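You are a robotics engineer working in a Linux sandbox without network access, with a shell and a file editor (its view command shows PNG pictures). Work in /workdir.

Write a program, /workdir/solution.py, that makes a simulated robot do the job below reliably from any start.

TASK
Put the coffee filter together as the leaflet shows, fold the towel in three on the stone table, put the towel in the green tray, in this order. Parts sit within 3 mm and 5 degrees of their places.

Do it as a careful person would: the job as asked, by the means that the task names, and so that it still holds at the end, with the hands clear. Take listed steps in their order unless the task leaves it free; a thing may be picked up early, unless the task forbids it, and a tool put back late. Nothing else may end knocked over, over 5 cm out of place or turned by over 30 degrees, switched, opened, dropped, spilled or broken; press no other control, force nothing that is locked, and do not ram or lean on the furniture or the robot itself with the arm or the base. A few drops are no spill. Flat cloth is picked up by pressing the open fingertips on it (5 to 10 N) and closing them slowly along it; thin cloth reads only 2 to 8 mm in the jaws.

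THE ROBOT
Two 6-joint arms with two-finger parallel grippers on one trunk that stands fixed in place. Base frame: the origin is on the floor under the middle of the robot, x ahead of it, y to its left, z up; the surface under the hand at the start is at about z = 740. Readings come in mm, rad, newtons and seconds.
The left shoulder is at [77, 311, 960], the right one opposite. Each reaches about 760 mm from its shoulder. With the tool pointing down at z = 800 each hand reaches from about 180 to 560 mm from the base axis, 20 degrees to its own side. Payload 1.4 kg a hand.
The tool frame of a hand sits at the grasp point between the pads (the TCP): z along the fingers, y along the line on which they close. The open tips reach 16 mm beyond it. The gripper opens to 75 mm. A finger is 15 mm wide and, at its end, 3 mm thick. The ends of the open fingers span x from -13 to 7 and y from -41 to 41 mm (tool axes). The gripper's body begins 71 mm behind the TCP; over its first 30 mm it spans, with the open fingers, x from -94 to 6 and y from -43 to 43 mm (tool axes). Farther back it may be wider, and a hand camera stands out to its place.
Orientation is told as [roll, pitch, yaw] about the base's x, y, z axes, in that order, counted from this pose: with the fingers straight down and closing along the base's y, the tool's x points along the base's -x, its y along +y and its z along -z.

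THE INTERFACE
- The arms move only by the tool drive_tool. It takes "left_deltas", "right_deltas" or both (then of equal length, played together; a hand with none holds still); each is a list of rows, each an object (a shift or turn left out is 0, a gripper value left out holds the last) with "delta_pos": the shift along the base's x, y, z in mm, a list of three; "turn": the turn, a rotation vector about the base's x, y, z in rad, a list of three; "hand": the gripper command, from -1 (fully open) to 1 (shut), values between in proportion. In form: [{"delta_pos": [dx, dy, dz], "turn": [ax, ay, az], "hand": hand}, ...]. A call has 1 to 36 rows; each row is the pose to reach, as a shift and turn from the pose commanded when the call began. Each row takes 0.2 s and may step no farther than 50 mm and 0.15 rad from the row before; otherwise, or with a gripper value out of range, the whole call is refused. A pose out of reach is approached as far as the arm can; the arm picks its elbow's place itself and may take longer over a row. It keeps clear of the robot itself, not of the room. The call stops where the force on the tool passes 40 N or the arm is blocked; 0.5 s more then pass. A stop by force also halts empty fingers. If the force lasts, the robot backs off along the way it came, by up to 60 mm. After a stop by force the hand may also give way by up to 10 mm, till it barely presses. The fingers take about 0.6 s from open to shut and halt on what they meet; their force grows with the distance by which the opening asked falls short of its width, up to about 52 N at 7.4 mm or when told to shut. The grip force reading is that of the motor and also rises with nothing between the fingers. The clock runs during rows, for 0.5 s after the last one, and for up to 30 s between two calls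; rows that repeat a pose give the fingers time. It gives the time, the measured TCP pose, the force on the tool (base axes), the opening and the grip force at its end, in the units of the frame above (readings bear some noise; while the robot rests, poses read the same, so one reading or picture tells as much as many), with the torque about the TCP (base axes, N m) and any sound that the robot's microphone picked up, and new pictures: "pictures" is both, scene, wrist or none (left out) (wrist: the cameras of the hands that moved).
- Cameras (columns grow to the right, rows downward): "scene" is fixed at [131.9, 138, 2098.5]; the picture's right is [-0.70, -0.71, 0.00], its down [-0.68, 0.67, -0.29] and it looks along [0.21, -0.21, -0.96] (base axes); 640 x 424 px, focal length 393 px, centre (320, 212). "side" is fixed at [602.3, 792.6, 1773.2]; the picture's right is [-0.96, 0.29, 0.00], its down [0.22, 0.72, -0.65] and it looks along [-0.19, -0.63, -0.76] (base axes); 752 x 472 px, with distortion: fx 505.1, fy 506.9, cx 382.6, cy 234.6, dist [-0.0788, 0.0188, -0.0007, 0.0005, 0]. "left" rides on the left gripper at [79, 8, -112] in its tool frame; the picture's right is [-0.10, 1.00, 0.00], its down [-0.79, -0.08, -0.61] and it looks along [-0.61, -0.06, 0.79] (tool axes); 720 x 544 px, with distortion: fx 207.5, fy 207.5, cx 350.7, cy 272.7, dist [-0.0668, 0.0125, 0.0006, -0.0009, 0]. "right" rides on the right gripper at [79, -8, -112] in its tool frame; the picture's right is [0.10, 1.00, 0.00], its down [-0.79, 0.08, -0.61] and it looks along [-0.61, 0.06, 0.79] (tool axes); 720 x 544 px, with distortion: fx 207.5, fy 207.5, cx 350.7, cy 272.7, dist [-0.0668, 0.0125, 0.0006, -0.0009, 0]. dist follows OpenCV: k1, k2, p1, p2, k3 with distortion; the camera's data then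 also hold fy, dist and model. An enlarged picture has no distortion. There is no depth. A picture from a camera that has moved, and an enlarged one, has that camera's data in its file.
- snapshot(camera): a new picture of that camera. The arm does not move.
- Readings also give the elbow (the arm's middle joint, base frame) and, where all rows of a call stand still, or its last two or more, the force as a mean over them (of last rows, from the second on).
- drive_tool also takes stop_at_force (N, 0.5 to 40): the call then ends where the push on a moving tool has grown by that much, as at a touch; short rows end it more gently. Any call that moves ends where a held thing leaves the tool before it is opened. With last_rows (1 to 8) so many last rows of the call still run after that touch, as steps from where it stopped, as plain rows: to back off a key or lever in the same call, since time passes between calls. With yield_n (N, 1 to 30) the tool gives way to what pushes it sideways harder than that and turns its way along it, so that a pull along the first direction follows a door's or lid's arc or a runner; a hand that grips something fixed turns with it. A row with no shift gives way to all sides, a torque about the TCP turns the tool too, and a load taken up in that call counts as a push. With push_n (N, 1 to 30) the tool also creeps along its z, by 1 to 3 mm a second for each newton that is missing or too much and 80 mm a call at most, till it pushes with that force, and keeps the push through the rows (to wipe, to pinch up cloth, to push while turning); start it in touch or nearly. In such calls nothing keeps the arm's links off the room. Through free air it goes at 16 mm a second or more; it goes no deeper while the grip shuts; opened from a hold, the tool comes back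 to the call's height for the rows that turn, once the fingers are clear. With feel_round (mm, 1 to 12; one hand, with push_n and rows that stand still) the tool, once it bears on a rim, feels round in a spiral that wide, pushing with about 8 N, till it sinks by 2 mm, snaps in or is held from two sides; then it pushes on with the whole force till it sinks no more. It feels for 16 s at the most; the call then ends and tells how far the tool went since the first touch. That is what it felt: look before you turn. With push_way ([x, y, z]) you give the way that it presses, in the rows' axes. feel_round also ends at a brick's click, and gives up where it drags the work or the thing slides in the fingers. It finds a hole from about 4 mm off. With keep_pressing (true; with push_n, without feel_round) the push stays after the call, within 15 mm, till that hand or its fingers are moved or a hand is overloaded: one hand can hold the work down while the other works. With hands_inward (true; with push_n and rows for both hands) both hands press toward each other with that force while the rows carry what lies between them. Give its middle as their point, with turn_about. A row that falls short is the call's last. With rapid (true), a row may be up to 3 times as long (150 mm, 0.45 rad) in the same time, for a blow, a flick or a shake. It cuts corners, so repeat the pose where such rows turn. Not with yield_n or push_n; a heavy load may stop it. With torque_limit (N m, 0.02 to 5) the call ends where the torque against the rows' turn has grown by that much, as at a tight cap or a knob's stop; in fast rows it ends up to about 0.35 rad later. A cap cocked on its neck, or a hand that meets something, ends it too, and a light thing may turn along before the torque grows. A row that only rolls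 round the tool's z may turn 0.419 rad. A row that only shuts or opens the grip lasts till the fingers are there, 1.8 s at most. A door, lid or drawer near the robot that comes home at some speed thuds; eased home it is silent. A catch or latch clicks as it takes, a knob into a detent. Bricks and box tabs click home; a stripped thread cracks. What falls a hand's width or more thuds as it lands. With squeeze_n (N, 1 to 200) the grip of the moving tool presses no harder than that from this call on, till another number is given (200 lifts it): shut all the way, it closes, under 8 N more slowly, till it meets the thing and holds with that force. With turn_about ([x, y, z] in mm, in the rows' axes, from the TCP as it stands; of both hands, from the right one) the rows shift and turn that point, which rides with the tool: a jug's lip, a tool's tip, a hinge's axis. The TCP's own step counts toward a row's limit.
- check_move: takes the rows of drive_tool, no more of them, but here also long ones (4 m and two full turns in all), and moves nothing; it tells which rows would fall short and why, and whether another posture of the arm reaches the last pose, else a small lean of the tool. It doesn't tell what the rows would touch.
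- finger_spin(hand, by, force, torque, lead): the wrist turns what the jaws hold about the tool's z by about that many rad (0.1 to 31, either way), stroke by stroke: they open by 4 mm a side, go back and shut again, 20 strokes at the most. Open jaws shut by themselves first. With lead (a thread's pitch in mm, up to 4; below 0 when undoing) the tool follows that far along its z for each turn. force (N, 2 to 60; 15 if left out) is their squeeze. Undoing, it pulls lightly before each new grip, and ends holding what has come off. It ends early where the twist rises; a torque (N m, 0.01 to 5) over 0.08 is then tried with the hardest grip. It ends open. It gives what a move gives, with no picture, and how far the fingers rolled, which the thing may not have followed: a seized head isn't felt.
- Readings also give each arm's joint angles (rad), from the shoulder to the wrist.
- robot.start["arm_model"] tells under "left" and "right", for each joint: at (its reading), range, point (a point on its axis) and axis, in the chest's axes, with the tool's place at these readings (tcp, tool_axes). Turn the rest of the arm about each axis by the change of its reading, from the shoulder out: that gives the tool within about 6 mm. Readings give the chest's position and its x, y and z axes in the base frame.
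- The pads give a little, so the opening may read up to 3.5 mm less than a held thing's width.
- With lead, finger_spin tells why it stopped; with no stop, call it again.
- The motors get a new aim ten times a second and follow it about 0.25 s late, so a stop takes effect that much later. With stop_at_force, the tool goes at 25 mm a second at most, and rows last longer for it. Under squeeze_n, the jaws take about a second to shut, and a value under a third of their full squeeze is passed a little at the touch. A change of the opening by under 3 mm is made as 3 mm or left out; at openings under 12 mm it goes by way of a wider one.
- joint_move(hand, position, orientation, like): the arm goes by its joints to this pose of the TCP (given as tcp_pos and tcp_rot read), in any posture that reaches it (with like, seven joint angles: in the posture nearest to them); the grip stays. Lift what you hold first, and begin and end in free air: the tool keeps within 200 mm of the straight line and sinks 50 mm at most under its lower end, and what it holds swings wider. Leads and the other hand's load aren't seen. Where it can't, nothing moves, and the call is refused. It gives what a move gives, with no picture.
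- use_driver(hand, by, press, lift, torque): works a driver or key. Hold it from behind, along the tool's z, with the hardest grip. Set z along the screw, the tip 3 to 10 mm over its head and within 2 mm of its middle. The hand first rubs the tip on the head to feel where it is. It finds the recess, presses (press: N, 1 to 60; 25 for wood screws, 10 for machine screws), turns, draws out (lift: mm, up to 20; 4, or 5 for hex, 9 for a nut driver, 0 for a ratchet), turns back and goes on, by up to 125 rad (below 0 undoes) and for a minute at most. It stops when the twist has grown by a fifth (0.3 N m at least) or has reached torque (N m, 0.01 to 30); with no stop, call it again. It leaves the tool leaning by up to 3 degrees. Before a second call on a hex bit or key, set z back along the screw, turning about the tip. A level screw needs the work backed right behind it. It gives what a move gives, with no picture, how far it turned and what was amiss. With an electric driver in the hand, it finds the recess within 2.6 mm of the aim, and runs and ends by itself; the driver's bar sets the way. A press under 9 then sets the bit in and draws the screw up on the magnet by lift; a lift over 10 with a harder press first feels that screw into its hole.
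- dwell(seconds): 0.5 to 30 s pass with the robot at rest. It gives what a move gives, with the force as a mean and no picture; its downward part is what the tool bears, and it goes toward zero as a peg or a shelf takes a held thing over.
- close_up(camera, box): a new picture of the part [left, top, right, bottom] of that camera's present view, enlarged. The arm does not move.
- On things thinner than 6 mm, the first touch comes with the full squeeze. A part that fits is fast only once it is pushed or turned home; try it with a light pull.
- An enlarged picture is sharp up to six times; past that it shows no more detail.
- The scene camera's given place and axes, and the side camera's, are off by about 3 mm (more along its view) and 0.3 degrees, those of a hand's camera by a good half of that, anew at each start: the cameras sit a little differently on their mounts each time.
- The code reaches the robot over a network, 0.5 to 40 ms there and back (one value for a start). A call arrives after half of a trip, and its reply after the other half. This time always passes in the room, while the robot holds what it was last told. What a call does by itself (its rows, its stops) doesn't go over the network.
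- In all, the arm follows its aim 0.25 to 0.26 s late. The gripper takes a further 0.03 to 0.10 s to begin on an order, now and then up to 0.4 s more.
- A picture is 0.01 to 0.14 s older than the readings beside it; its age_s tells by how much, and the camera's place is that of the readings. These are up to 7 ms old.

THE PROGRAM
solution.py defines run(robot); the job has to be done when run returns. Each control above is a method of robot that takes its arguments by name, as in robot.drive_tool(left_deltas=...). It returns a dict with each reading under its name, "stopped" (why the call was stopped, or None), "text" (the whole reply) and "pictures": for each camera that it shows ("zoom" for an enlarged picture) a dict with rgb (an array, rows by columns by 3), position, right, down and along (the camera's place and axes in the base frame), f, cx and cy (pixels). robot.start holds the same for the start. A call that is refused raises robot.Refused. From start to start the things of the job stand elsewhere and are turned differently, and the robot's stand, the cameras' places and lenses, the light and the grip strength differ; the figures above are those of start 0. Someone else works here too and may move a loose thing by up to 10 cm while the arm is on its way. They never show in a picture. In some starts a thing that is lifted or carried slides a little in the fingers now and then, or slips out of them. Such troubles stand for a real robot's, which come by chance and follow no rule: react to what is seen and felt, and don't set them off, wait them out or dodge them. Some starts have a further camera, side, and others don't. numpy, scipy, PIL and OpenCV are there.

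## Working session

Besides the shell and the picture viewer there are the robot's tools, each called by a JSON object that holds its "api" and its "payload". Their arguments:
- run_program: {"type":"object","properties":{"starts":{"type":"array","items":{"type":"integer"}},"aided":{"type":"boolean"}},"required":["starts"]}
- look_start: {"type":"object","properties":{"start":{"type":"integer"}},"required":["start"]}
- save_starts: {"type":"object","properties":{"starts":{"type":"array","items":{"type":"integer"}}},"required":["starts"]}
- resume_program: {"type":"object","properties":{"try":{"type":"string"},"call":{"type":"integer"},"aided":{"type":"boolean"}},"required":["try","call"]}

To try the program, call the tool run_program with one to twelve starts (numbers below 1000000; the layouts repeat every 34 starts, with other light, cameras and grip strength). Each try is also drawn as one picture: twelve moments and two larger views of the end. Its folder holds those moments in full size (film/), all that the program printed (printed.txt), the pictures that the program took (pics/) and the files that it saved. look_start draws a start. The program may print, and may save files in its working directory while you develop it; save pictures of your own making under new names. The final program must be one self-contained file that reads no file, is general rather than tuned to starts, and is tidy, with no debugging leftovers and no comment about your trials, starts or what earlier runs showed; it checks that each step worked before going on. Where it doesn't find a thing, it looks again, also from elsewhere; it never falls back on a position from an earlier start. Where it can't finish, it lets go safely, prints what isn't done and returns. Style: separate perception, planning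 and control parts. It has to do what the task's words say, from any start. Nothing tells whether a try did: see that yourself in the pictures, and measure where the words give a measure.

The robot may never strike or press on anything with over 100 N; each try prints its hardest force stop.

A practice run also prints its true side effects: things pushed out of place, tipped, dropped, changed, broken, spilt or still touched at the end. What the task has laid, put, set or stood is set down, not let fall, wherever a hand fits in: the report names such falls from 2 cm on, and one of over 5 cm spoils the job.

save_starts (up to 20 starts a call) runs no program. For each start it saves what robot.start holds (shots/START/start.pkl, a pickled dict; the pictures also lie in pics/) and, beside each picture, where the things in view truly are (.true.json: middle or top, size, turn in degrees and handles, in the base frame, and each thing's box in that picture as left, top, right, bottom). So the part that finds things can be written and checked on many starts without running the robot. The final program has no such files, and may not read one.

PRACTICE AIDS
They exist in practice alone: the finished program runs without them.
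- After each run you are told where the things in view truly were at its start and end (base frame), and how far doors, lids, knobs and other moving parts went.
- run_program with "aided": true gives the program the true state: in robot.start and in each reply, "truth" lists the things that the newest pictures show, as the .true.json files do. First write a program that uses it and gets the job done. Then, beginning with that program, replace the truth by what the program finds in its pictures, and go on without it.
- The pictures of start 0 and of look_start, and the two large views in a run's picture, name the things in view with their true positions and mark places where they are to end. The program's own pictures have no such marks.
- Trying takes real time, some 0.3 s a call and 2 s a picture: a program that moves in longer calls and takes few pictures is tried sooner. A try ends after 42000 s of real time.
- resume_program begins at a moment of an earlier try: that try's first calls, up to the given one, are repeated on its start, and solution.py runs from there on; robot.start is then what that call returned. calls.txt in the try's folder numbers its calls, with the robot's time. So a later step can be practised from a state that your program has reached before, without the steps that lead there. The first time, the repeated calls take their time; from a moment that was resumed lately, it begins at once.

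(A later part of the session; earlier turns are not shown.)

```bash
cd /workdir; cat src/e_towel.py src/f_plan.py src/k_cloth.py
```

```text
# ======================================================================== perception: the towel

STRIPE_INSET = 21.5


def towel_pattern(a, b):
    """The towel's redness a mm in from a long edge and b mm in from a short one."""
    lines = np.maximum(soft((4 - abs(wrap(a - 20, 40))) / 4), soft((4 - abs(wrap(b - 52, 40))) / 4) * (b > 30))
    stripe = soft((7.5 - abs(b - STRIPE_INSET)) / 4)
    return np.maximum(0.52 * lines, stripe) * soft(a / 4) * soft(b / 4)


def redness(view, points, table=None):
    """How red the picture is at a map of points 1.5 mm apart, with broad red faces such as wood left out."""
    colours = Colours(view, table, 1.0)
    red = sample((colours.red + 0.4 * colours.blue) * soft((colours.relative[..., 0] - 0.25) / 0.15),
                 view.pixels(points))
    wood = cv2.dilate(cv2.morphologyEx((red > 0.14).astype(np.uint8), cv2.MORPH_OPEN, disc(15)), disc(4))
    return np.where(wood, 0, red).astype(np.float32)


def towel_mask(red, hidden=False):
    """The patch of a redness map that the towel's lines cover; hidden parts may join its pieces."""
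    lines = cv2.morphologyEx((red > 0.3).astype(np.uint8), cv2.MORPH_OPEN, np.ones((2, 2), np.uint8))
    closed = cv2.morphologyEx(np.pad(lines, 25), cv2.MORPH_CLOSE, disc(19))[25:-25, 25:-25] > 0
    pieces = [blob & closed for blob in blobs(closed | hidden)] + [closed & False]
    return ndimage.binary_fill_holes(max(pieces, key=lambda piece: red[piece].sum()))


def hang_length(view, tip, table):
    """How far the towel hangs below the fingertips, in a picture from the side."""
    aside, drop = np.meshgrid(np.arange(-120, 121, 1.5), np.arange(0, 500, 1.5))
    points = at(tip[:2] + aside[..., None] * left_of(unit((tip - view.position)[:2])), tip[2] - drop)
    return float(drop[towel_mask(redness(view, points, table))].max(initial=0))


def steps_from(mask, cell):
    """For each cell of a mask, the length in cells of the way to it from one of them."""
    steps, reached = np.zeros(mask.shape), np.zeros(mask.shape, np.uint8)
    reached[cell] = 1
    kernels = [cv2.getStructuringElement(shape, (3, 3)) for shape in (cv2.MORPH_CROSS, cv2.MORPH_RECT)]
    for count in itertools.count(1):
        grown = cv2.dilate(reached, kernels[count % 2]) & mask
        if np.array_equal(grown, reached):
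            return steps
        steps[grown > reached], reached = count, grown


class Edge:
    """A place on the towel's outline, with the way out of the cloth there.

    breadth tells how blunt the outline is. At the end of a stripe, corner tells how well the pattern fits
    that of a flat corner, and body is the way from the short edge into the cloth.
    """

    def __init__(self, point, outward, breadth=55.0, corner=None, body=None):
        self.point, self.outward, self.breadth = np.array(point, float), unit(outward), breadth
        self.striped, self.corner, self.body = corner is not None, corner or 0.0, body

    @property
    def flat(self):
        return self.corner > 0.58


class Stripe:
    """A visible piece of a dark stripe: its middle line, and its ends where they lie on the outline."""

    def __init__(self, line, ends):
        self.ends, self.middle = ends, line.mean(axis=0)
        self.direction = np.linalg.svd(line - self.middle, full_matrices=False)[2][0]
        self.length = float(np.ptp(line @ self.direction))
        self.bend = float(np.percentile(abs((line - self.middle) @ left_of(self.direction)), 90))


class Hem:
    """A short edge that shows whole: a frame in its middle that points out of the cloth, and its corners."""

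    def __init__(self, stripe, cloth):
        outward = left_of(stripe.direction) * np.sign(left_of(stripe.direction) @ (stripe.middle - cloth.middle))
        frame = Rect(stripe.middle + STRIPE_INSET * outward, angle_of(outward), 0, 0)
        along, across = frame.local(cloth.points).T
        sides = np.r_[across[abs(along + 72) < 30], 0]
        self.frame = Rect(frame.point(0, (sides.max() + sides.min()) / 2), frame.angle, 0, np.ptp(sides))
        self.stripe, self.overhang = stripe, float(along.max())
        self.corners = {side: Edge(end.point, sign * frame.across, corner=end.corner, body=-outward) for side, sign, end
                        in zip(SIDES, (1, -1), sorted(stripe.ends, key=lambda end: -end.point @ frame.across))}


class Cloth:
    """The towel as a picture shows it, mapped onto the table.

    ignore and hidden tell for points on the table where the towel cannot lie, and where it cannot be seen.
    """

    def __init__(self, view, middle, half, table, ignore, hidden):
        self.grid = Grid(middle, half, 1.5)
        points = self.grid.points()
        self.red = redness(view, at(points, TABLE_Z + 2), table) * ~ignore(points)
        self.hidden = hidden(points) | ~view.sees(at(points, TABLE_Z), 3)
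        self.mask = towel_mask(self.red, self.hidden)
        self.points, self.area = points[self.mask], self.mask.sum() * self.grid.step ** 2
        self.stripes, self.corners, self.tips, self.hems = [], [], [], []
        if self.area > 3000:
            self.middle = self.points.mean(axis=0)
            self.stripes = [self.stripe_along(line) for line in self.dark_lines()]
            self.corners = [end for stripe in self.stripes for end in stripe.ends if end.flat or end.breadth < 60]
            self.hems = [Hem(stripe, self) for stripe in self.stripes
                         if len(stripe.ends) == 2 and stripe.length > 170 and stripe.bend < 16]
            self.tips = self.outline_tips()

    def has_first_fold(self, hem):
        return True

    def is_folded(self):
        return True

    def box(self):
        """The smallest rectangle round the towel."""
        middle, size, angle = cv2.minAreaRect(self.points.astype(np.float32))
        return Rect(middle, np.radians(angle) + np.pi / 2 * (size[1] > size[0]), max(size), min(size))

    def values(self, image, xy):
        xy = np.asarray(xy, float)
        return sample(image.astype(np.float32), self.grid.cells(xy.reshape(-1, xy.shape[-2], 2))).reshape(xy.shape[:-1])

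    def dark_lines(self):
        """The middle line of each visible piece of the dark stripes."""
        dark = cv2.morphologyEx((self.mask & (self.red > 0.76)).astype(np.uint8), cv2.MORPH_OPEN, disc(1))
        for piece in blobs(dark):
            window = ndimage.find_objects(piece.astype(int))[0]
            mask, xy = piece[window].astype(np.uint8), self.grid.points()[window]
            if mask.sum() * self.grid.step ** 2 < 220:
                break
            steps = steps_from(mask, tuple(np.argwhere(mask)[0]))
            steps = steps_from(mask, np.unravel_index(steps.argmax(), steps.shape)) // 4
            line = np.array([xy[(steps == k) & (mask > 0)].mean(axis=0) for k in range(int(steps.max()) + 1)])
            if len(line) >= 6:
                yield line[2:-2]
            else:
                middle = xy[mask > 0].mean(axis=0)
                yield middle + np.outer([-1, 1], np.linalg.svd(xy[mask > 0] - middle, full_matrices=False)[2][0])

    def stripe_along(self, line):
        points, ends = [line], []
        for path in (line, line[::-1]):
            outward = unit(path[0] - path[min(8, len(path) - 1)])
            ray = path[0] + np.outer(np.arange(120), outward)
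            dark, rim = np.argmax(self.values(self.red, ray) < 0.55), np.argmin(self.values(self.mask, ray) > 0.5)
            points.append(ray[[dark]])
            if rim - dark < (75 if len(line) > 25 else 25) and not self.values(self.hidden, ray[:rim + 15]).any():
                ends.append(self.corner_at(ray[dark if rim - dark < 8 else rim - 2], outward))
        return Stripe(np.concatenate(points), ends)

    def near(self, point):
        """The cloth round a point, and how broad it is there."""
        points = self.points[np.linalg.norm(self.points - point, axis=1) < 45]
        return points, len(points) * self.grid.step ** 2 / 45

    def corner_at(self, point, outward):
        """A stripe's end, with how well the pattern there fits that of a corner of the towel."""
        a, b = (v.ravel() for v in np.meshgrid(np.arange(3.0, 70, 2), np.r_[3:11:2, 33:66:2]))
        pattern = towel_pattern(a, b)
        pattern = unit(pattern - pattern.mean())
        poses = list(itertools.product((1, -1), np.arange(-0.2, 0.21, 0.05), (-4, -2, 0, 2, 4), (-2, 0, 2)))
        hand, turn, inward, aside = np.array(poses, float).T[..., None]
        out = heading(angle_of(outward) + turn)
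        xy = point - out * (a + inward)[..., None] + left_of(out) * (hand * (b - STRIPE_INSET + aside))[..., None]
        red = np.minimum(self.values(self.red, xy), 0.6)
        red -= red.mean(axis=1, keepdims=True)
        scores = red @ pattern / (np.linalg.norm(red, axis=1) + 0.2)
        best = scores.argmax()
        return Edge(point, outward, max(self.near(point)[1], 40), float(scores[best]), left_of(outward) * hand[best, 0])

    def tip(self, direction):
        """The place that stands out farthest this way: a flat corner if one lies there."""
        point = self.points[np.argmax(self.points @ direction)]
        corners = [edge for edge in self.corners if edge.flat and norm(edge.point - point) < 42]
        if corners:
            return max(corners, key=lambda edge: edge.corner)
        points, breadth = self.near(point)
        return Edge(point, point - points.mean(axis=0), breadth)

    def outline_tips(self):
        """The places that stand out farthest, all round, as far as they are in plain view."""
        tips = []
        for tip in map(self.tip, heading(np.arange(16) * np.pi / 8)):
            in_view = tip.flat or not self.values(self.hidden, tip.point + 15 * heading(np.arange(8) * np.pi / 4)).any()
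            if in_view and all(norm(tip.point - other.point) > 35 for other in tips):
                tips.append(tip)
        return tips


# ======================================================================== planning: ways for the hands

CAMERA = np.array([79.0, 0.0, -112.0])
HAND_BALLS = np.array([(-3, 0, 5), (-25, 0, -30), (-42, 0, -114), CAMERA, (-44, 0, -150), (-44, 0, -200),
                       (-44, 0, -240)], float)
BALL_RADII = np.array([30, 35, 65, 28, 42, 45, 45, 40, 40, 40, 40, 42], float)
TRAVEL_Z = 935.0


def arm_balls(arm, position, axes):
    """The middles of the balls that cover the hand, its camera and the forearm."""
    hand = position[..., None, :] + np.swapaxes(axes @ HAND_BALLS.T, -1, -2)
    return np.concatenate([hand, arm.kinematics.forearm(position, axes)], axis=-2)


def behind_arms(arms, eye, xy):
    """Which points on the table the arms hide from an eye."""
    rays = at(xy, TABLE_Z) - eye
    rays /= np.linalg.norm(rays, axis=-1, keepdims=True)
    hidden = np.zeros(rays.shape[:-1], bool)
    for arm in arms:
        for ball, radius in zip(arm_balls(arm, *arm.pose) - eye, BALL_RADII):
            hidden |= rays @ ball > np.sqrt(ball @ ball - radius ** 2)
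    return hidden


def outside(*excesses):
    """The distance from a box, given by how far a point lies beyond each of its faces."""
    excess = np.array(np.broadcast_arrays(*excesses))
    return np.linalg.norm(np.maximum(excess, 0), axis=0) + np.minimum(excess.max(axis=0), 0)


def table_frame(tray, board):
    """The part of the table that may be used. The tray and the board stand side by side along its front edge."""
    frame = Rect((tray.middle + board.middle) / 2, angle_of(board.middle - tray.middle) - np.pi / 2, 0, 0)
    return Rect(frame.point(65, 0), frame.angle, 500, norm(board.middle - tray.middle) + 500)


class Room:
    """The space on and over the table. Posts are what stands up from it: x, y, radius and top."""

    def __init__(self, table, tray, board, posts):
        self.table, self.tray, self.board, self.posts = table, tray, board, list(posts)

    def floor_space(self, xy):
        """How far points on the table are from its bounds and from all that stands on it."""
        return np.min([-self.table.distance(xy), self.tray.distance(xy), self.board.distance(xy),
                       self.post_space(xy)], axis=0)

    def post_space(self, xy):
        return np.min([np.linalg.norm(xy[..., :2] - post[:2], axis=-1) - post[2] for post in self.posts], axis=0)

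    def ball_space(self, arm, balls):
        """The least gap between an arm's balls and the table, leaflet, walls, own stand and posts."""
        x, y, z = np.moveaxis(balls, -1, 0)
        along, across = np.moveaxis(self.table.local(balls), -1, 0)
        gaps = [z - TABLE_Z + 1000 * (np.arange(len(BALL_RADII)) < 2), 470 - along, outside(265 - along, z - 1020),
                across + self.table.width / 2 + 15, outside(x - 150, abs(y) - 420, z - 850)]
        for px, py, radius, top in self.posts + [(*arm.kinematics.base, 62.0, 1000.0)]:
            gaps.append(outside(np.hypot(x - px, y - py) - radius, z - top))
        return np.min(np.min(gaps, axis=0) - BALL_RADII, axis=-1)


def stance(xy, z, yaw, roll=0.0):
    """Where the fingertips are, and how the hand is turned and rolled; its tilt is left to the planner."""
    return np.array([xy[0], xy[1], z, yaw, roll], float)


class Route:
    """Tool poses that take the fingertips of one or both hands, in step, through their stances.

    lack is the most by which a pose falls short of room or reach. With an endless step only the
    stances themselves are judged.
    """

    TILTS = np.arange(-0.5, 1.31, 0.05)
    MARGIN = 14.0

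    def __init__(self, room, arms, ways, step=45.0, best_tilt=0.1):
        self.room, self.arms, self.best_tilt = room, arms, best_tilt
        rows, first_tilts = {}, {}
        for side in ways:
            position, axes = arms[side].aim
            roll, pitch, yaw = Rotation.from_matrix(axes * [-1, 1, -1]).as_euler("xyz")
            rows[side], first_tilts[side] = [np.r_[position + axes @ FINGERTIP, yaw, roll]], -pitch
        for goals, size in zip(zip(*ways.values()), np.broadcast_to(step, len(next(iter(ways.values()))))):
            moves = [goal - rows[side][-1] for side, goal in zip(ways, goals)]
            count = int(np.ceil(max(max(norm(move[:3]) / size, 375 * norm(move[3:]) / size, 0.5) for move in moves)))
            for side, move in zip(ways, moves):
                rows[side] += [rows[side][-1] + move * (i + 1) / count for i in range(count)]
        self.poses, self.tilts, self.lack = {}, {}, 0.0
        for side in ways:
            self.choose_tilts(side, np.array(rows[side][1:]), first_tilts[side], 1000 / np.max(step))
        left, right = (arm_balls(arms[side], *self.poses.get(side, arms[side].aim)) for side in SIDES)
        gaps = np.linalg.norm(left[..., None, :] - right[..., None, :, :], axis=-1) - BALL_RADII - BALL_RADII[:, None]
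        self.arm_gap = np.nanmin(gaps)
        self.lack = max(self.lack, self.MARGIN + 3 - self.arm_gap)

    def choose_tilts(self, side, stances, first, stiffness):
        """The smoothest outward tilts near the best one with which the arm reaches the stances and keeps clear."""
        arm = self.arms[side]
        axes = attitude(stances[:, 4:], -self.TILTS, stances[:, 3:4])
        positions = stances[:, None, :3] - axes @ FINGERTIP
        lack = np.nan_to_num(np.maximum(self.MARGIN - self.room.ball_space(arm, arm_balls(arm, positions, axes)), 0))
        lack += 3.0 * ~arm.reaches(positions, axes) + 100.0 * ~arm.reaches(positions, axes, 0.0)
        change = stiffness * (self.TILTS[:, None] - self.TILTS) ** 2
        total, links = stiffness * (self.TILTS - first) ** 2, []
        for cost in 10 * lack + abs(self.TILTS - self.best_tilt):
            links.append(np.argmin(total + change, axis=1))
            total = np.min(total + change, axis=1) + cost
        chosen = [int(total.argmin())]
        for link in links[:0:-1]:
            chosen.insert(0, link[chosen[0]])
        index = np.arange(len(stances)), np.array(chosen)
        self.poses[side], self.tilts[side] = (positions[index], axes[index]), self.TILTS[chosen]
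        self.lack = max(self.lack, float(lack[index].max()))

    def paths(self, openings=None):
        return {side: [(p, r, openings and openings[side]) for p, r in zip(*poses)]
                for side, poses in self.poses.items()}


# ======================================================================== control: cloth

class ClothHands:
    """Pinching and carrying cloth."""

    def __init__(self, bench):
        self.bench, self.rig, self.arms = bench, bench.rig, bench.rig.arms

    def tip(self, side):
        position, axes = self.arms[side].pose
        return position + axes @ FINGERTIP

    def stance(self, side):
        return stance(self.tip(side), self.tip(side)[2], yaw_of(self.arms[side].aim[1]))

    def raised(self, side, z):
        """The hand's stance, at this height if that is higher."""
        here = self.stance(side)
        return np.r_[here[:2], max(here[2], z), here[3:]]

    def span(self):
        return norm(self.tip("left") - self.tip("right"))

    def tension(self):
        """The pull between the hands, as the swing joints feel it, which have the least friction."""
        swings = {side: left_of(heading(arm.kinematics.bearing(self.tip(side)))) for side, arm in self.arms.items()}
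        shares = np.array([swings[side] @ unit(self.tip(OTHER[side]) - self.tip(side))[:2] for side in SIDES])
        return shares @ [swings[side] @ self.arms[side].force[:2] for side in SIDES] / (shares @ shares)

    def holding(self, sides=SIDES):
        return [side for side in sides if 0.6 < self.arms[side].opening < 28]

    def carry(self, ways, step=40.0, openings=None, best_tilt=0.1, **options):
        """Follow the ways, also after the cloth has slipped; tells whether the hands got to the ends."""
        route = Route(self.bench.room, self.arms, ways, step, best_tilt)
        if route.lack > Route.MARGIN:
            raise Failure("there is no clear way for the hands")
        paths = route.paths(openings)
        for _ in range(4):
            if self.rig.play(paths, **options):
                return True
            if self.rig.stopped or not self.rig.cut_short:
                break
            gaps = sum(np.linalg.norm([p for p, _, _ in path] - self.arms[side].pose[0], axis=1)
                       for side, path in paths.items())
            paths = {side: path[int(gaps.argmin()):] for side, path in paths.items()}
        return False

    def press(self, widths, squeeze):
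        """Press the fingertips down while the fingers go through these openings."""
        for _ in range(4):
            self.rig.stand(widths, push_n=7.0, push_way=[0, 0, -1], squeeze_n=squeeze)
            if not self.rig.cut_short:
                break
            widths = {side: [0.0, 0.0] for side in widths}

    def close(self, pinches):
        """Close the fingers slowly along the cloth, and harder where it has not yet folded up between them."""
        self.rig.settle({side: self.arms[side].aim for side in pinches}, 2.0, 1)
        self.press({side: [pinch.width] * 3 + list(np.linspace(pinch.width, 0, 8)[1:])
                    for side, pinch in pinches.items()}, 15.0)
        stiff = [side for side in pinches if self.arms[side].opening > 8]
        if stiff:
            self.press({side: [0.0] * 2 for side in stiff}, 32.0)

    def pinch(self, pinches):
        """Make the pinches; gives the hands that then hold cloth."""
        if not self.carry({side: pinch.way() for side, pinch in pinches.items()}, (45.0, 40.0, 14.0),
                          {side: pinch.width for side, pinch in pinches.items()}):
            self.rig.stand({side: [45.0] for side in pinches})
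            return []
        self.close(pinches)
        return self.holding(pinches)

    def let_go(self, sides, width=45.0):
        """Open the fingers and draw them up."""
        self.rig.stand({side: [width] * 2 for side in sides})
        ways = {side: [self.raised(side, z) for z in (self.tip(side)[2] + 25, TRAVEL_Z)] for side in sides}
        self.rig.play(Route(self.bench.room, self.arms, ways, (15.0, 45.0)).paths())
```

```bash
cd /workdir; cat src/g_control.py src/h_job.py
```

```text
# ======================================================================== control

class Arm:
    """One arm: its readings, its true pose and an estimate of the pose last commanded."""

    FRICTION = np.array([0.0015, 0.005, 0.003, 0.013, 0.011, 0.013])

    def __init__(self, side, start):
        self.side, self.sign = side, 1.0 if side == "left" else -1.0
        self.kinematics = Kinematics(start["arm_model"][side], start["chest position"], start["chest axes"])
        self.errors = ArmErrors(self.kinematics)
        self.lean, self.lead, self.unsure = np.zeros(6), np.zeros(6), True
        self.read(start)
        self.aim = self.pose

    def read(self, reply):
        self.joints = np.array(reply[self.side + "_joint angles"], float)[Kinematics.JOINTS]
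        self.read_pose = (np.array(reply[self.side + "_tcp_pos"], float), attitude(*reply[self.side + "_tcp_rot"]))
        self.opening = float(reply[self.side + "_opening"])
        self.force = np.array(reply[self.side + "_contact_force"], float)

    @property
    def angles(self):
        return self.joints + self.errors.shift(self.joints, self.lean)

    @property
    def pose(self):
        return self.kinematics.forward(self.angles)

    def reaches(self, position, axes, margin=0.08):
        """For each pose, whether all joints keep this margin to the ends of their ranges."""
        q = self.kinematics.inverse(position, axes) - self.errors.values[:6]
        low, high = self.kinematics.limits.T
        bent = q[..., 2] > self.kinematics.straight_elbow + 0.2 + 2.5 * margin
        return bent & np.all((q > low + margin) & (q < high - margin), axis=-1)

    def angles_for(self, position, axes):
        """The true joint angles for a pose, with the fingers leaning outward where only that reaches."""
        hinge = at(-left_of(heading(self.kinematics.bearing(position))), 0)
        choices = Rotation.from_rotvec(np.arange(0.0, 1.0, 0.02)[:, None] * hinge).as_matrix() @ axes
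        good = self.reaches(position, choices, 0.0)
        if not good.any():
            raise Failure(f"the {self.side} hand cannot reach {np.round(position).tolist()}")
        return self.kinematics.inverse(position, choices[good.argmax()])

    def reading_for(self, angles, lean):
        return angles - self.errors.shift(angles - self.errors.values[:6], lean)

    def least_tilt(self, point, yaw, own=np.zeros(3), margin=0.08):
        """The least outward tilt at which the tool's point own reaches each point; inf if none does."""
        tilts = np.arange(0.0, 1.55, 0.05)
        axes = attitude(0.0, -tilts, np.asarray(yaw)[..., None])
        good = self.reaches(np.asarray(point)[..., None, :] - axes @ own, axes, margin)
        return np.where(good.any(-1), tilts[good.argmax(-1)], np.inf)

    def commands(self, path, reversal):
        """Joint commands along a path, each led by the friction that the joint will meet."""
        q, lean, lead, plan = self.angles, self.lean, self.lead, []
        for position, axes, _ in path:
            goal = self.angles_for(position, axes)
            new_lean = np.clip(lean + (goal - q) / (0.001 + 0.15 * self.FRICTION), -1, 1)
            lead = lead + reversal * (new_lean - lean) * self.FRICTION
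            q, lean = goal, new_lean
            plan.append((self.reading_for(goal, lean) + lead, lean))
        return plan

    def arrived(self, command, lean, moved, plain):
        """Update the friction estimate after a call that ended at this command."""
        expected = lean * self.FRICTION
        surprise = command - self.joints - expected
        odd = not plain or np.any(abs(surprise) > 0.02 + self.FRICTION)
        self.lean = lean
        self.lead = expected if odd or self.unsure else expected + np.where(moved, 0.5, 1.0) * surprise
        self.unsure = odd


def line(start, position=None, axes=None, opening=None, step=40.0, count=None):
    """Waypoints (position, axes, opening) on the straight way from start."""
    position = start[0] if position is None else np.asarray(position, float)
    turn = np.zeros(3) if axes is None else rotvec(axes @ start[1].T)
    count = count or int(max(1, np.ceil(norm(position - start[0]) / step), np.ceil(norm(turn) / 0.12)))
    return [(start[0] + (position - start[0]) * i / count, rotation(turn * i / count) @ start[1], opening)
            for i in range(1, count + 1)]


def through(start, poses, step=40.0):
    """Waypoints from start through poses given as (position, axes) or (position, axes, opening)."""
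    path = []
    for pose in poses:
        path += line(path[-1] if path else start, *pose, step=step)
    return path


def stretched(path, count):
    """The same path in count waypoints."""
    poses = []
    for u in np.linspace(0, len(path) - 1, count + 1)[1:]:
        (p0, r0, _), (p1, r1, opening) = path[int(u)], path[int(np.ceil(u))]
        poses.append((p0 + (p1 - p0) * (u % 1), rotation(rotvec(r1 @ r0.T) * (u % 1)) @ r0, opening))
    return poses


class Rig:
    """The robot's arms and cameras, in true poses."""

    def __init__(self, robot):
        self.robot = robot
        self.arms = {side: Arm(side, robot.start) for side in SIDES}
        self.scene_error = np.zeros(6)
        self.lenses = {name: View(robot.start["pictures"][name]) for name in SIDES + ("scene",)}
        for side, arm in self.arms.items():
            position, axes = arm.read_pose
            self.lenses[side] = self.lenses[side].moved(axes.T, -axes.T @ position)
        self.stopped, self.cut_short, self.still = None, False, True

    def take(self, reply):
        for arm in self.arms.values():
            arm.read(reply)
        self.cut_short = bool(reply["stopped"]) or "stopped in row" in reply["text"]
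        self.stopped, self.still = reply["stopped"], False

    def rest(self):
        """Let the arms come to rest, so that a picture fits the readings."""
        if not self.still:
            self.take(self.robot.dwell(seconds=0.5))
            self.still = True

    @staticmethod
    def rows(arm, commands, openings):
        p0, r0 = arm.kinematics.forward(arm.joints + arm.lead)
        rows = []
        for command, opening in zip(commands, openings):
            position, axes = arm.kinematics.forward(command)
            rows.append({"delta_pos": (position - p0).tolist(), "turn": rotvec(axes @ r0.T).tolist()})
            if opening is not None:
                rows[-1]["hand"] = float(np.clip(1 - 2 * opening / FULL_OPENING, -1, 1))
        return rows

    def schedule(self, paths, reversal, stride):
        """For each arm (command, lean, opening) per row, with steps that are too long divided."""
        count = max(len(path) for path in paths.values())
        plans, parts = {}, np.ones(count, int)
        for side, path in paths.items():
            arm = self.arms[side]
            path = path + path[-1:] * (count - len(path))
            plans[side] = [(arm.joints + arm.lead, arm.lean, None)] + [
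                (command, lean, point[2]) for (command, lean), point in zip(arm.commands(path, reversal), path)]
            poses = [arm.kinematics.forward(entry[0]) for entry in plans[side]]
            for i, ((p0, r0), (p1, r1)) in enumerate(zip(poses, poses[1:])):
                size = max(norm(p1 - p0) / 49, norm(rotvec(r1 @ r0.T)) / 0.147) / stride
                parts[i] = max(parts[i], 1 if size < 1 else np.ceil(1.2 * size))
        return {side: [(a[0] + (b[0] - a[0]) * (k + 1) / n, b[1], b[2])
                       for a, b, n in zip(plan, plan[1:], parts) for k in range(n)] for side, plan in plans.items()}

    def play(self, paths, reversal=1.0, **options):
        """Move the hands along their paths together; tells whether they got to the ends."""
        plans = self.schedule(paths, reversal, 3 if options.get("rapid") else 1)
        count, whole = len(next(iter(plans.values()))), True
        size = int(np.ceil(count / np.ceil(count / 36)))
        for first in range(0, count, size):
            chunks = {side: plan[first:first + size] for side, plan in plans.items()}
            before = {side: self.arms[side].joints for side in chunks}
            rows = {side + "_deltas": self.rows(self.arms[side], [c[0] for c in chunk], [c[2] for c in chunk])
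                    for side, chunk in chunks.items()}
            self.take(self.robot.drive_tool(**rows, **options))
            for side, chunk in chunks.items():
                arm = self.arms[side]
                gaps = [norm(entry[0] - arm.joints) for entry in chunk]
                short = self.cut_short or norm(arm.kinematics.forward(chunk[-1][0])[0] - arm.read_pose[0]) > 25
                command, lean, _ = chunk[int(np.argmin(gaps))] if short else chunk[-1]
                arm.arrived(command, lean, abs(arm.joints - before[side]) > 0.003, not short)
                whole &= not short
            if not whole:
                break
        for side, path in paths.items():
            self.arms[side].aim = path[-1][:2] if whole else self.arms[side].pose
        return whole

    def move(self, side, position=None, axes=None, opening=None, step=40.0, **options):
        return self.play({side: line(self.arms[side].aim, position, axes, opening, step)}, **options)

    def move_all(self, poses, step=40.0, **options):
        """Take several hands through their poses, in step with each other from pose to pose."""
        paths = {side: [] for side in poses}
        for goals in zip(*poses.values()):
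            starts = {side: paths[side][-1] if paths[side] else self.arms[side].aim for side in poses}
            count = max(len(line(starts[side], *goal, step=step)) for side, goal in zip(poses, goals))
            for side, goal in zip(poses, goals):
                paths[side] += line(starts[side], *goal, count=count)
        return self.play(paths, **options)

    def settle(self, poses, tolerance=1.5, tries=3):
        """Work off what friction has left between the hands and their poses."""
        for _ in range(tries):
            paths = {}
            for side, (position, axes) in poses.items():
                p, r = self.arms[side].pose
                if norm(p - position) > tolerance or norm(rotvec(r @ axes.T)) > 0.012 * tolerance:
                    self.arms[side].unsure = True
                    self.arms[side].lead = self.arms[side].lean * Arm.FRICTION
                    paths[side] = line((p, r), position, axes, step=15.0)
            if not paths:
                break
            self.play(paths, reversal=0.75)

    def shift(self, side, way, **options):
        """Move a hand by this much from where it truly is, without turning it."""
        start = self.arms[side].pose
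        return self.play({side: line(start, start[0] + way, step=10.0)}, **options)

    def nudge(self, side, own, goal, tolerance, tries=4):
        """Bring the tool's point own to the goal with the three stiff joints alone."""
        arm = self.arms[side]
        for attempt in range(tries):
            self.rest()
            position, axes, points, hinges = arm.kinematics.chain(arm.angles)
            point = position + axes @ own
            if norm((goal - point) * [1, 1, 0.6]) < tolerance:
                break
            step = np.linalg.solve(np.cross(hinges[:3], point - points[:3]).T, goal - point)
            self.play({side: [(*arm.kinematics.forward(arm.angles + np.r_[step, 0, 0, 0]), None)]},
                      reversal=0.7 if attempt == 0 else 0.35)

    def stand(self, openings, **options):
        """Work the fingers through these openings (None holds) with no step of the arms."""
        rows = {side + "_deltas": [{} if w is None else {"hand": float(np.clip(1 - 2 * w / FULL_OPENING, -1, 1))}
                                   for w in widths] for side, widths in openings.items()}
        self.take(self.robot.drive_tool(**rows, **options))
        if "push_n" in options:
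            for side in openings:
                arm = self.arms[side]
                arm.aim, arm.unsure = arm.pose, True

    def is_clear(self, paths):
        """Whether the robot itself finds these paths free and in reach."""
        rows = {}
        for side, path in paths.items():
            arm = self.arms[side]
            commands = [command for command, _ in arm.commands(path[::-1][::1 + len(path) // 36][::-1], 0.0)]
            rows[side + "_deltas"] = self.rows(arm, commands, [None] * len(commands))
        return "short" not in self.robot.check_move(**rows)["text"]

    def true_view(self, camera, view):
        if camera == "scene":
            return correct_scene(view, self.scene_error)
        arm = self.arms[camera]
        return arm.errors.correct(view, arm.joints, arm.lean)

    def lens(self, camera):
        """A camera as it now truly stands, without a new picture."""
        if camera == "scene":
            return self.true_view(camera, self.lenses[camera])
        position, axes = self.arms[camera].read_pose
        return self.true_view(camera, self.lenses[camera].moved(axes, position))

    def raw_picture(self, camera):
        self.rest()
        return View(self.robot.snapshot(camera=camera)["pictures"][camera])

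    def picture(self, camera):
        return self.true_view(camera, self.raw_picture(camera))

    def close_up(self, camera, points):
        """An enlarged picture that holds these points, as far as the camera sees them."""
        self.rest()
        lens = self.lens(camera)
        pixels = np.clip(lens.project(points), 0, lens.size)
        low, high = pixels.min(0), pixels.max(0)
        half = lens.size * np.clip(np.max((high - low) / lens.size), 1 / 6, 0.95) / 2
        middle = np.clip((low + high) / 2, half, lens.size - half)
        box = [int(round(v)) for v in np.r_[middle - half, middle + half]]
        return self.true_view(camera, View(self.robot.close_up(camera=camera, box=box)["pictures"]["zoom"]))


def around(point, radius):
    """Points that bound a ball."""
    return np.asarray(point, float) + radius * np.r_[np.eye(3), -np.eye(3)]


# ======================================================================== the job: common steps

SAFE_Z = TRAVEL_Z + FINGERTIP[2]


class Bench:
    """The rig and what is known of the table."""

    def __init__(self, rig):
        self.rig = rig
        self.table, self.slabs, self.posts, self.table_colours = None, {}, [], {}

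    @property
    def room(self):
        return Room(self.table, self.slab("tray"), self.slab("board"), self.posts)

    def slab(self, name):
        return Rect(self.slabs[name][:2], self.slabs[name][2], *SLABS[name][0])

    def find_again(self, view):
        """Follow the tray and the board to where a scene picture shows them; tells whether one has moved."""
        moved = False
        for name in SLABS:
            place = find_slab(view, name)
            if place is not None and self.slab(name).distance(Rect(place[:2], place[2], *SLABS[name][0]).corners()).max() > 5:
                self.slabs[name], moved = place, True
        return moved

    def rest_pose(self, side):
        arm = self.rig.arms[side]
        return at(arm.kinematics.base + [115, 30 * arm.sign], 1030), attitude(0.0, -0.35, 0.0)

    def way_up(self, side):
        """A pose straight above the hand, clear of all that stands on the table."""
        arm = self.rig.arms[side]
        position, axes = arm.aim
        if position[2] >= SAFE_Z:
            return position, axes
        return np.array([max(position[0], 270.0), position[1], SAFE_Z]), axes

    def park(self, sides=SIDES):
        """Draw the hands back over the platform, out of the scene camera's view of the table."""
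        sides = [side for side in sides if norm(self.rig.arms[side].aim[0] - self.rest_pose(side)[0]) > 20]
        if sides:
            self.rig.move_all({side: [self.way_up(side), self.rest_pose(side)] for side in sides}, step=46.0)

    def survey_poses(self, side):
        """Varied hand poses from which the camera sees the tray and the board."""
        arm = self.rig.arms[side]
        middle = np.mean([place[:2] for place in self.slabs.values()], axis=0)
        bearing = np.clip(arm.kinematics.bearing(middle), -0.85, 0.85)
        poses = []
        for swing, reach, z, tilt, turn in ((0.0, 290, 960, 0.05, 0.35), (-0.45, 330, 885, 0.0, -0.3),
                                            (-0.4, 420, 900, 0.0, 0.6), (-0.15, 510, 930, 0.4, 0.9),
                                            (0.1, 490, 940, 0.35, -0.1), (0.15, 400, 885, -0.1, -0.4),
                                            (0.1, 340, 900, 0.0, 0.8)):
            direction = bearing - arm.sign * swing
            position = at(arm.kinematics.base + reach * heading(direction), z)
            position[0] = max(position[0], 280.0)
            yaw = direction + arm.sign * turn
            tilt = max(tilt, arm.least_tilt(position, yaw, margin=0.15))
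            if tilt < 1.0:
                poses.append((position, attitude(0.0, -tilt, yaw)))
        return poses

    def calibrate(self):
        """Find the tray and the board, and with them the errors of the arms and the scene camera."""
        rig = self.rig
        self.park()
        scene = rig.raw_picture("scene")
        self.slabs = {name: find_slab(scene, name) for name in SLABS}
        shots = []
        for side in SIDES:
            arm = rig.arms[side]
            for pose in self.survey_poses(side):
                rig.move(side, *pose, step=46.0)
                view = rig.raw_picture(side)
                shots.append((view, side, arm.joints, arm.lean))
            self.table_colours[side] = np.median([table_colour(shot[0]) for shot in shots if shot[1] == side], axis=0)
            self.park([side])
        self.table_colours["scene"] = table_colour(scene)
        errors, rig.scene_error, self.slabs, misfit = calibrate(
            {side: arm.kinematics for side, arm in rig.arms.items()}, [scene], shots, self.slabs)
        for side, arm in rig.arms.items():
            arm.errors = errors[side]
            arm.aim = arm.pose
        self.table = table_frame(self.slab("tray"), self.slab("board"))
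        return misfit, scene, shots
```

```bash
cd /workdir; cat dev/tw.py dev/e18.py dev/e19.py dev/harness.py dev/cl0.py dev/cl1.py dev/mk.sh dev/z_wrap.py dev/lg.sh dev/tops.sh dev/pick.py
```

```text
exec(open('/workdir/dev/vis.py').read())
DEV={}
def posts_from_truth(B):
    T=B.rig.robot.truth; B.posts=[(*(np.array(T[n]['centre'])+toff(B))[:2],32.,895. if 'cup' in n else 825.) for n in T if 'filter' in n and 'board' not in n and 'leaflet' not in n]
def tcorners(J): return np.array(J.rig.robot.truth['towel']['own_corners'])+toff(J.bench)
def put(im,txt): cv2.putText(im,txt,(4,432),0,.8,(0,0,0),4); cv2.putText(im,txt,(4,432),0,.8,(255,255,255),2)
_look=TowelJob.look
def dev_look(self,camera,*a,**k):
    c=_look(self,camera,*a,**k); spy=self.rig.robot; v=self.rig.true_view(camera,View(spy.last['pictures']['zoom'])); t=spy.truth['towel']; C=tcorners(self); tag=sys._getframe(1).f_code.co_name.replace('from_','')[:4]+str(self.folds)
    im,P0=draw_cloth(c,v,''); f=441/len(im); im=cv2.resize(im,(441,441)); P=lambda p:tuple(int(a*f) for a in P0(p))
    put(im,'%d #%d %s o%.2f'%(start_no(),spy.n,tag,t['lies_open']))
    for i,p in enumerate(C): cv2.putText(im,str(i),P(p),0,.7,(255,0,255),2)
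    TowelJob.im=(im,P,'top_%03d.png'%spy.n); cv2.imwrite(TowelJob.im[2],im[...,::-1])
    print('LOOK #%d'%spy.n,tag,np.c_[self.planner.lane.local(C),C[:,2]-740].astype(int).tolist(),[int(norm(C[i]-C[i-1])) for i in range(4)],t['lies_open'],t['top_z'],'hems',[(int(h.frame.width),int(h.stripe.length),int(h.stripe.bend),int(h.overhang)) for h in c.hems],{k:v for k,v in t.items() if k not in('name','centre','corners','own_corners','lies_open','top_z','box')} or '')
    pickle.dump((v,t,self.bench.slabs,toff(self.bench),c.grid.origin,c.grid.count,self.bench.table_colours[camera],self.planner.lane,tag),open('look_%03d.pkl'%spy.n,'wb'))
    return c
TowelJob.look=dev_look
_pinch=ClothHands.pinch
def dev_pinch(self,pinches):
    if hasattr(TowelJob,'im'):
        im,P,f=TowelJob.im
        for h,p in pinches.items():
            d=left_of(heading(p.yaw))*p.width/2; cv2.line(im,P(p.xy-d),P(p.xy+d),(0,0,0),3); cv2.putText(im,h[0].upper(),P(p.xy+d),0,.8,(0,0,0),2)
        cv2.imwrite(f,im[...,::-1])
    held=_pinch(self,pinches)
    for h,p in pinches.items():
        print('PINCH #%d'%self.rig.robot.n,h,'flat' if p.edge.flat else 'end' if p.edge.striped else 'tip','b%d w%d r%.2f'%(p.edge.breadth,p.width,abs(p.roll)),'op',self.arms[h].opening,'tilt %.2f'%np.arccos(-self.arms[h].aim[1][2,2]),'err',np.r_[(self.tip(h)[:2]-p.xy)@np.c_[heading(p.yaw),left_of(heading(p.yaw))],self.tip(h)[2]-740])
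        if DEV.get('shots') and p.edge.flat: shot(self.bench,self,h,'',45)
    return held
ClothHands.pinch=dev_pinch
def side_top(J,tag,P=None,rad=330):
    B=J.bench; B.rig.rest(); side_view(B.rig.robot,at(J.planner.lane.point(-90,0),930) if P is None else P,rad); im=B.rig.robot.last['pictures']['zoom']['rgb']; w=im.shape[1]; im=cv2.resize(im[:,w//2-236:w//2+236],(441,441))
    im=np.clip(im*1.3,0,255).astype(np.uint8); put(im,'%d #%d %s'%(start_no(),B.rig.robot.n,tag)); cv2.imwrite('top_%03d.png'%B.rig.robot.n,im[...,::-1])
def holds(J):
    C=tcorners(J); return {h:(int(np.linalg.norm(C-J.hands.tip(h),axis=1).argmin()),int(np.linalg.norm(C-J.hands.tip(h),axis=1).min()),J.rig.arms[h].opening) for h in J.hands.holding(SIDES)}
_hl=hang_length
def hang_length(view,tip,table):
    L=_hl(view,tip,table); J=DEV['J']; C=tcorners(J); print('HANG #%d est %d true %d'%(J.rig.robot.n,L,tip[2]-C[:,2].min()),holds(J))
    pickle.dump((view,tip,table,C),open('hang_%03d.pkl'%J.rig.robot.n,'wb')); return L
_spread=TowelJob.stretch
def dev_spread(self):
    a=self.span; DEV['T']=[]; s=_spread(self); self.rig.picture('scene'); print('SPREAD #%d'%self.rig.robot.n,int(a),int(self.span),holds(self),DEV['T'][-2:],'hang',int(self.hands.tip('left')[2]-tcorners(self)[:,2].min()),'of',int(self.hands.tip('left')[2]-740)); return s
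TowelJob.stretch=dev_spread
_ten=ClothHands.tension
def dev_ten(self):
    t=_ten(self); DEV['T'].append((int(self.span()),round(float(t),1))); return t
ClothHands.tension=dev_ten
_press=ClothHands.press
def dev_press(self,w,sq):
    if sq>20: print('STIFF',{h:self.arms[h].opening for h in w})
    _press(self,w,sq)
ClothHands.press=dev_press
_pd=TowelJob.put_down
def dev_pd(self):
    import traceback; e=sys.exc_info(); spy=self.rig.robot
    print('TROUBLE #%d'%spy.n,e[1],'>'.join(f.name for f in traceback.extract_tb(e[2]) if 'dev_' not in f.name))
    self.rig.robot=None; pickle.dump(self,open('trouble_%03d.pkl'%spy.n,'wb')); self.rig.robot=spy; _pd(self)
TowelJob.put_down=dev_pd
_sv=TowelJob.survey
def dev_sv(self):
    self.bench.park()
    if self.folds: checkpoint(self,self.rig,'f%d_%d'%(self.folds,self.rig.robot.n+1))
    if self.rig.robot.t>DEV.get('limit',1e9): raise SystemError('time')
    return _sv(self)
TowelJob.survey=dev_sv
_pi=Pinch.__init__
def dev_pi(self,*a):
    if DEV.get('roll'): self.ROLL=DEV['roll']
    _pi(self,*a)
Pinch.__init__=dev_pi
for _n in ('from_one_hand','from_both_hands'):
    def _w(f):
        def dev_g(J):
            if J.rig.robot.t>DEV.get('limit',1e9)+60: raise SystemError('time')
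            return f(J)
        return dev_g
    setattr(TowelJob,_n,_w(getattr(TowelJob,_n)))
def first_only(self,hem):
    DEV['n1']=DEV.get('n1',0)+1; return DEV['n1']>1
Cloth.has_first_fold=first_only
def is_folded(self):
    DEV['n2']=DEV.get('n2',0)+1
    if DEV['n2']>1: raise SystemError('done')
    return True
Cloth.is_folded=is_folded
def run(robot):
    B=begin(robot); F=FD['J']=FilterJob(B)
    try: F.run()
    except Failure as e: print('FILTERFAIL',e); B.park(); B.rig.picture('scene'); posts_from_truth(B)
    note(F,'END'); B.park(); checkpoint(B,B.rig,'filter'); DEV['limit']=B.rig.robot.t+330
    J=DEV['J']=TowelJob(B); J.run()
def technique(J,k):
    P,H,span=J.planner,J.hands,J.span; D=hang_depth(span); low=TABLE_Z+max(D-270,50)
    def ways(places):
        for near,aside,back in itertools.product((NEAR,NEAR+30,NEAR+60),(0,-30,30,-60),(0,40,80,120)): yield P.abreast([(a,aside,z,span) for a,z in places(near,back)])
    def fast(places):
        w=P.first_fit(ways(places),np.inf); H.carry({h:w[h][:1] for h in SIDES}); H.carry({h:w[h][1:] for h in SIDES},np.inf,rapid=True); return int(P.lane.local(w['left'][0][:2])[0])
    top=TABLE_Z+D+20
    def slope(a,z,near,n): return [(a+(near-a)*u,z+(low-z)*u) for u in np.arange(1,n+1)/n]
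    if k=='slow': J.go(P.lays(span))
    if k=='fast': return fast(lambda near,b:[(130-b,top)]+slope(130-b,top,near,4))
    if k=='fling': return fast(lambda near,b:[(-130,top),(-40-b/4,top+10),(50-b/2,top+15)]+slope(50-b/2,top+15,near,4))
    if k=='shake':
        along,aside=P.lane.local(H.tip('left')/2+H.tip('right')/2)
        H.carry(P.abreast([(along+a,aside,top+20,span) for a in (70,-40,70,-40,70,-40,0,0,0,0,0,0)]),np.inf,rapid=True); J.go(P.lays(span))
def dev_lay(J):
    K=['slow','fast','fling','shake']; rng=DEV['rng']; order=list(rng.permutation(K)) if J.span<280 else list(rng.permutation(K[:3]))[:2]
    for i,k in enumerate(order):
        if i and not J.stretch(): return False
        r=technique(J,k)
        if not J.both_hold(): print('LAY',k,'slip'); return False
        c=J.look('scene',J.planner.lane.point(-90,0),260.); im,P,f=TowelJob.im; cv2.putText(im,k,(300,25),0,.9,(255,255,0),2); cv2.imwrite(f,im[...,::-1])
        C=tcorners(J); L=J.planner.lane.local(C); far=np.argsort(-L[:,0])[:2]
        print('LAY #%d'%J.rig.robot.n,k,r,'span %d'%J.span,'open',J.rig.robot.truth['towel']['lies_open'],'far',L[far,0].astype(int),'edge %d'%norm(C[far[0]]-C[far[1]]),'hem',[int(h.frame.width) for h in c.hems if h is J.planner.far_hem(c)],'corners',len(c.corners))
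    J.lays=2; return True
TowelJob.lay=dev_lay
def stop(self,hem): raise SystemError('done')
Cloth.has_first_fold=stop
def run(robot):
    B=begin(robot); B.rig.picture('scene'); posts_from_truth(B); DEV['limit']=B.rig.robot.t+200; DEV['rng']=np.random.default_rng(start_no()); DEV['roll']=(.05,.08,.11)[start_no()%3]
    J=DEV['J']=TowelJob(B); J.run()


# ---- development harness
import os, sys, time, pickle
np.set_printoptions(precision=1,suppress=True,linewidth=170)
def start_no(): return int(os.getcwd().split('_start')[1].split('_')[0])
def _register():
    import types
    m=types.ModuleType(__name__); m.__dict__.update(globals()); sys.modules[__name__]=m
class Spy:
    def __init__(s,robot):
        _register()
        s.r=robot; s.start=robot.start; s.Refused=robot.Refused; s.n=0; s.t0=time.time(); s.t=0
        s.truth={t['name']:t for t in robot.start.get('truth',[])}
        sys.stdout=open('log.txt','w',buffering=1)
    def __getattr__(s,name):
        if name.startswith('__'): raise AttributeError(name)
        def call(**kw):
            r=getattr(s.r,name)(**kw); s.n+=1; s.last=r; s.t=r.get('time_s',s.t)
            for t in r.get('truth',[]): s.truth[t['name']]=t
            notes=[l for l in r.get('text','').split('\n') if not l.startswith(('time_s','left_','right_','chest','left joints allow','right joints allow','taken','every row')) and 'of its own' not in l and l.strip()]
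            if name=='drive_tool':
                print('#%d t=%.0f/%.0f'%(s.n,s.t,time.time()-s.t0),*['%s[%d] %s F%s op %s'%(h[0],len(kw[h+'_deltas']),r[h+'_tcp_pos'],r[h+'_contact_force'],r[h+'_opening']) for h in SIDES if h+'_deltas' in kw],{k:v for k,v in kw.items() if 'deltas' not in k} or '',*[n[:220] for n in notes])
            elif notes and name!='dwell': print('#%d'%s.n,name,*[n[:220] for n in notes])
            return r
        return call
def checkpoint(obj,rig,name):
    spy=rig.robot; rig.stand({'left':[None]}); rig.robot=None
    pickle.dump((obj,spy.n,spy.truth),open('ck_%s.pkl'%name,'wb')); rig.robot=spy; print('CHECKPOINT',name,spy.n)
def restore(robot,run,name):
    _register()
    obj,n,truth=pickle.load(open('/workdir/runs/%s_start%d/ck_%s.pkl'%(run,start_no(),name),'rb'))
    spy=Spy(robot); spy.n=n; spy.truth=truth; obj.rig.robot=spy; return obj
def side_view(spy,P,rad):
    if not hasattr(Spy,'sv'): Spy.sv=View(spy.start['pictures']['side'] if 'side' in spy.start.get('pictures',{}) else spy.snapshot(camera='side')['pictures']['side'])
    v=Spy.sv; u=v.project(np.array(P,float)); h=v.size*np.clip(2*rad*v.focal[0]/norm(v.position-P)/v.size[1],1/6,.95)/2; u=np.clip(u,h,v.size-h)
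    spy.close_up(camera='side',box=[int(a) for a in np.r_[u-h,u+h]])
def toff(B):
    T=B.rig.robot.truth; return at((B.slabs['tray'][:2]-T['green tray']['centre'][:2]+B.slabs['board'][:2]-T['coffee filter board']['centre'][:2])/2,0)
def look(B,rad=260,park=True,tag=''):
    if park: B.park()
    spy=B.rig.robot; z=B.rig.close_up('scene',around(spy.truth['towel']['centre'],rad)); t=spy.truth['towel']; C=np.array(t['own_corners'])
    print('LOOK #%d'%spy.n,tag,C.astype(int).tolist(),[int(norm(C[i]-C[i-1])) for i in range(4)],t['lies_open'],t['top_z'],{k:v for k,v in t.items() if k not in('name','centre','corners','own_corners','lies_open','top_z','box')} or '')
    g=Grid((430,B.mid),300,1.25); im=sample(z.rgb,g.pixels(z,741))[::-1,::-1].copy(); cv2.putText(im,'%d #%d %s'%(start_no(),spy.n,tag),(5,20),0,.7,(255,255,0),2); cv2.imwrite('top_%03d.png'%spy.n,im[...,::-1])
    pickle.dump((z,t,B.slabs,toff(B)),open('look_%03d.pkl'%spy.n,'wb'))
    return C+toff(B),np.array(t['centre'])+toff(B)
def begin(robot):
    spy=Spy(robot); rig=Rig(spy); B=Bench(rig); s=start_no()
    mis,scene,shots=B.calibrate(); pickle.dump((scene,shots,spy.truth),open('cal.pkl','wb'))
    print('CAL',{k:(len(v),round(float(np.median(v)),2)) for k,v in mis.items()},*[np.r_[np.degrees(a.errors.values[:6]),a.errors.values[6:]] for a in rig.arms.values()],B.slabs['tray'][:2]-spy.truth['green tray']['centre'][:2],B.slabs['board'][:2]-spy.truth['coffee filter board']['centre'][:2])
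    B.mid=(B.slabs['tray'][1]+90+B.slabs['board'][1]-65)/2
    checkpoint(B,rig,'cal'); return B
def shot(B,H,h,tag,rad=60):
    z=B.rig.close_up(h,around(H.tip(h),rad)); im=cv2.resize(z.rgb,(360,272),interpolation=cv2.INTER_AREA); cv2.putText(im,'%s %s %.1f'%(h[0],tag,B.rig.arms[h].opening),(3,260),0,.6,(255,255,0),1); cv2.imwrite('w_%03d.png'%B.rig.robot.n,im[...,::-1])
def sshot(B,P,rad,tag):
    B.rig.rest(); side_view(B.rig.robot,P,rad); im=cv2.resize(B.rig.robot.last['pictures']['zoom']['rgb'],(433,272),interpolation=cv2.INTER_AREA)[:,36:396].copy(); cv2.putText(im,tag,(3,260),0,.6,(255,255,0),1); cv2.imwrite('w_%03d.png'%B.rig.robot.n,im[...,::-1])
def far_pair(C):
    pair=max(((0,1),(2,3)),key=lambda p:C[p[0],0]+C[p[1],0]); i,j=sorted(pair,key=lambda i:-C[i,1]); return C[i,:2],C[j,:2]
def grab(B,H,spots,**kw):
    held=H.pinch(spots,**kw)
    for k in range(3):
        miss={h:spots[h] for h in spots if h not in held}
        if not miss: break
        print('MISS',list(miss)); H.let_go(list(miss)); held+=H.pinch(miss,**kw)
    return held
#!/bin/bash
# usage: mk.sh [dev files...] -> solution.py = src/*.py + dev files
cd /workdir/dev; if [ $# -gt 0 ]; then cat $(LC_ALL=C ls ../src/*.py) "$@" z_wrap.py; else cat $(LC_ALL=C ls ../src/*.py); fi > /workdir/solution.py; python3 -m py_compile /workdir/solution.py

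_run=run
def run(robot):
    import traceback
    try: _run(robot)
    except Exception: print('EXC',traceback.format_exc())
#!/bin/bash
# lg.sh RUN pattern [starts]
cd /workdir; r=$1; p=$2; shift; shift
for d in $(ls -d runs/${r}_start* | sort -V); do s=${d##*start}; if [ $# -gt 0 ] && [[ ! " $* " =~ " $s " ]]; then continue; fi; echo "== $s"; grep -E "$p" $d/log.txt | cut -c1-${W:-130}; grep -A40 "^EXC" $d/log.txt | grep -E '^  File|Failure|Error' | sed 's/.*, in //' | tr '\n' '>' | cut -c1-220; done
#!/bin/bash
# tops.sh RUN cols width : one row of top views per start
cd /workdir; python3 - "$@" <<'P'
import sys,glob,cv2,numpy as np
run,cols,W=sys.argv[1],int(sys.argv[2]),int(sys.argv[3]); rows=[]; sel=sys.argv[4:]
for d in sorted(glob.glob(f'runs/{run}_start*')):
    if sel and d.split('start')[1] not in sel: continue
    ims=[cv2.resize(cv2.imread(f),(W,W),interpolation=cv2.INTER_AREA) for f in sorted(glob.glob(d+'/top_*.png'))]
    if not ims: continue
    ims+=[ims[0]*0]*(-len(ims)%cols); rows+=[np.hstack(ims[i:i+cols]) for i in range(0,len(ims),cols)]
cv2.imwrite('dev/m.png',np.vstack(rows))
P
import sys,cv2,numpy as np,glob
run,cols,W=sys.argv[1],int(sys.argv[2]),int(sys.argv[3]); ims=[]
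for a in sys.argv[4:]:
    s,ns=a.split(':')
    for f in (sorted(glob.glob(f'/workdir/runs/{run}_start{s}/top_*.png')) if ns=='*' else [f'/workdir/runs/{run}_start{s}/top_%03d.png'%int(n) for n in ns.split(',')]): ims.append(cv2.resize(cv2.imread(f),(W,W),interpolation=cv2.INTER_AREA))
ims+=[ims[0]*0]*(-len(ims)%cols); cv2.imwrite('/workdir/dev/m.png',np.vstack([np.hstack(ims[i:i+cols]) for i in range(0,len(ims),cols)]))
```

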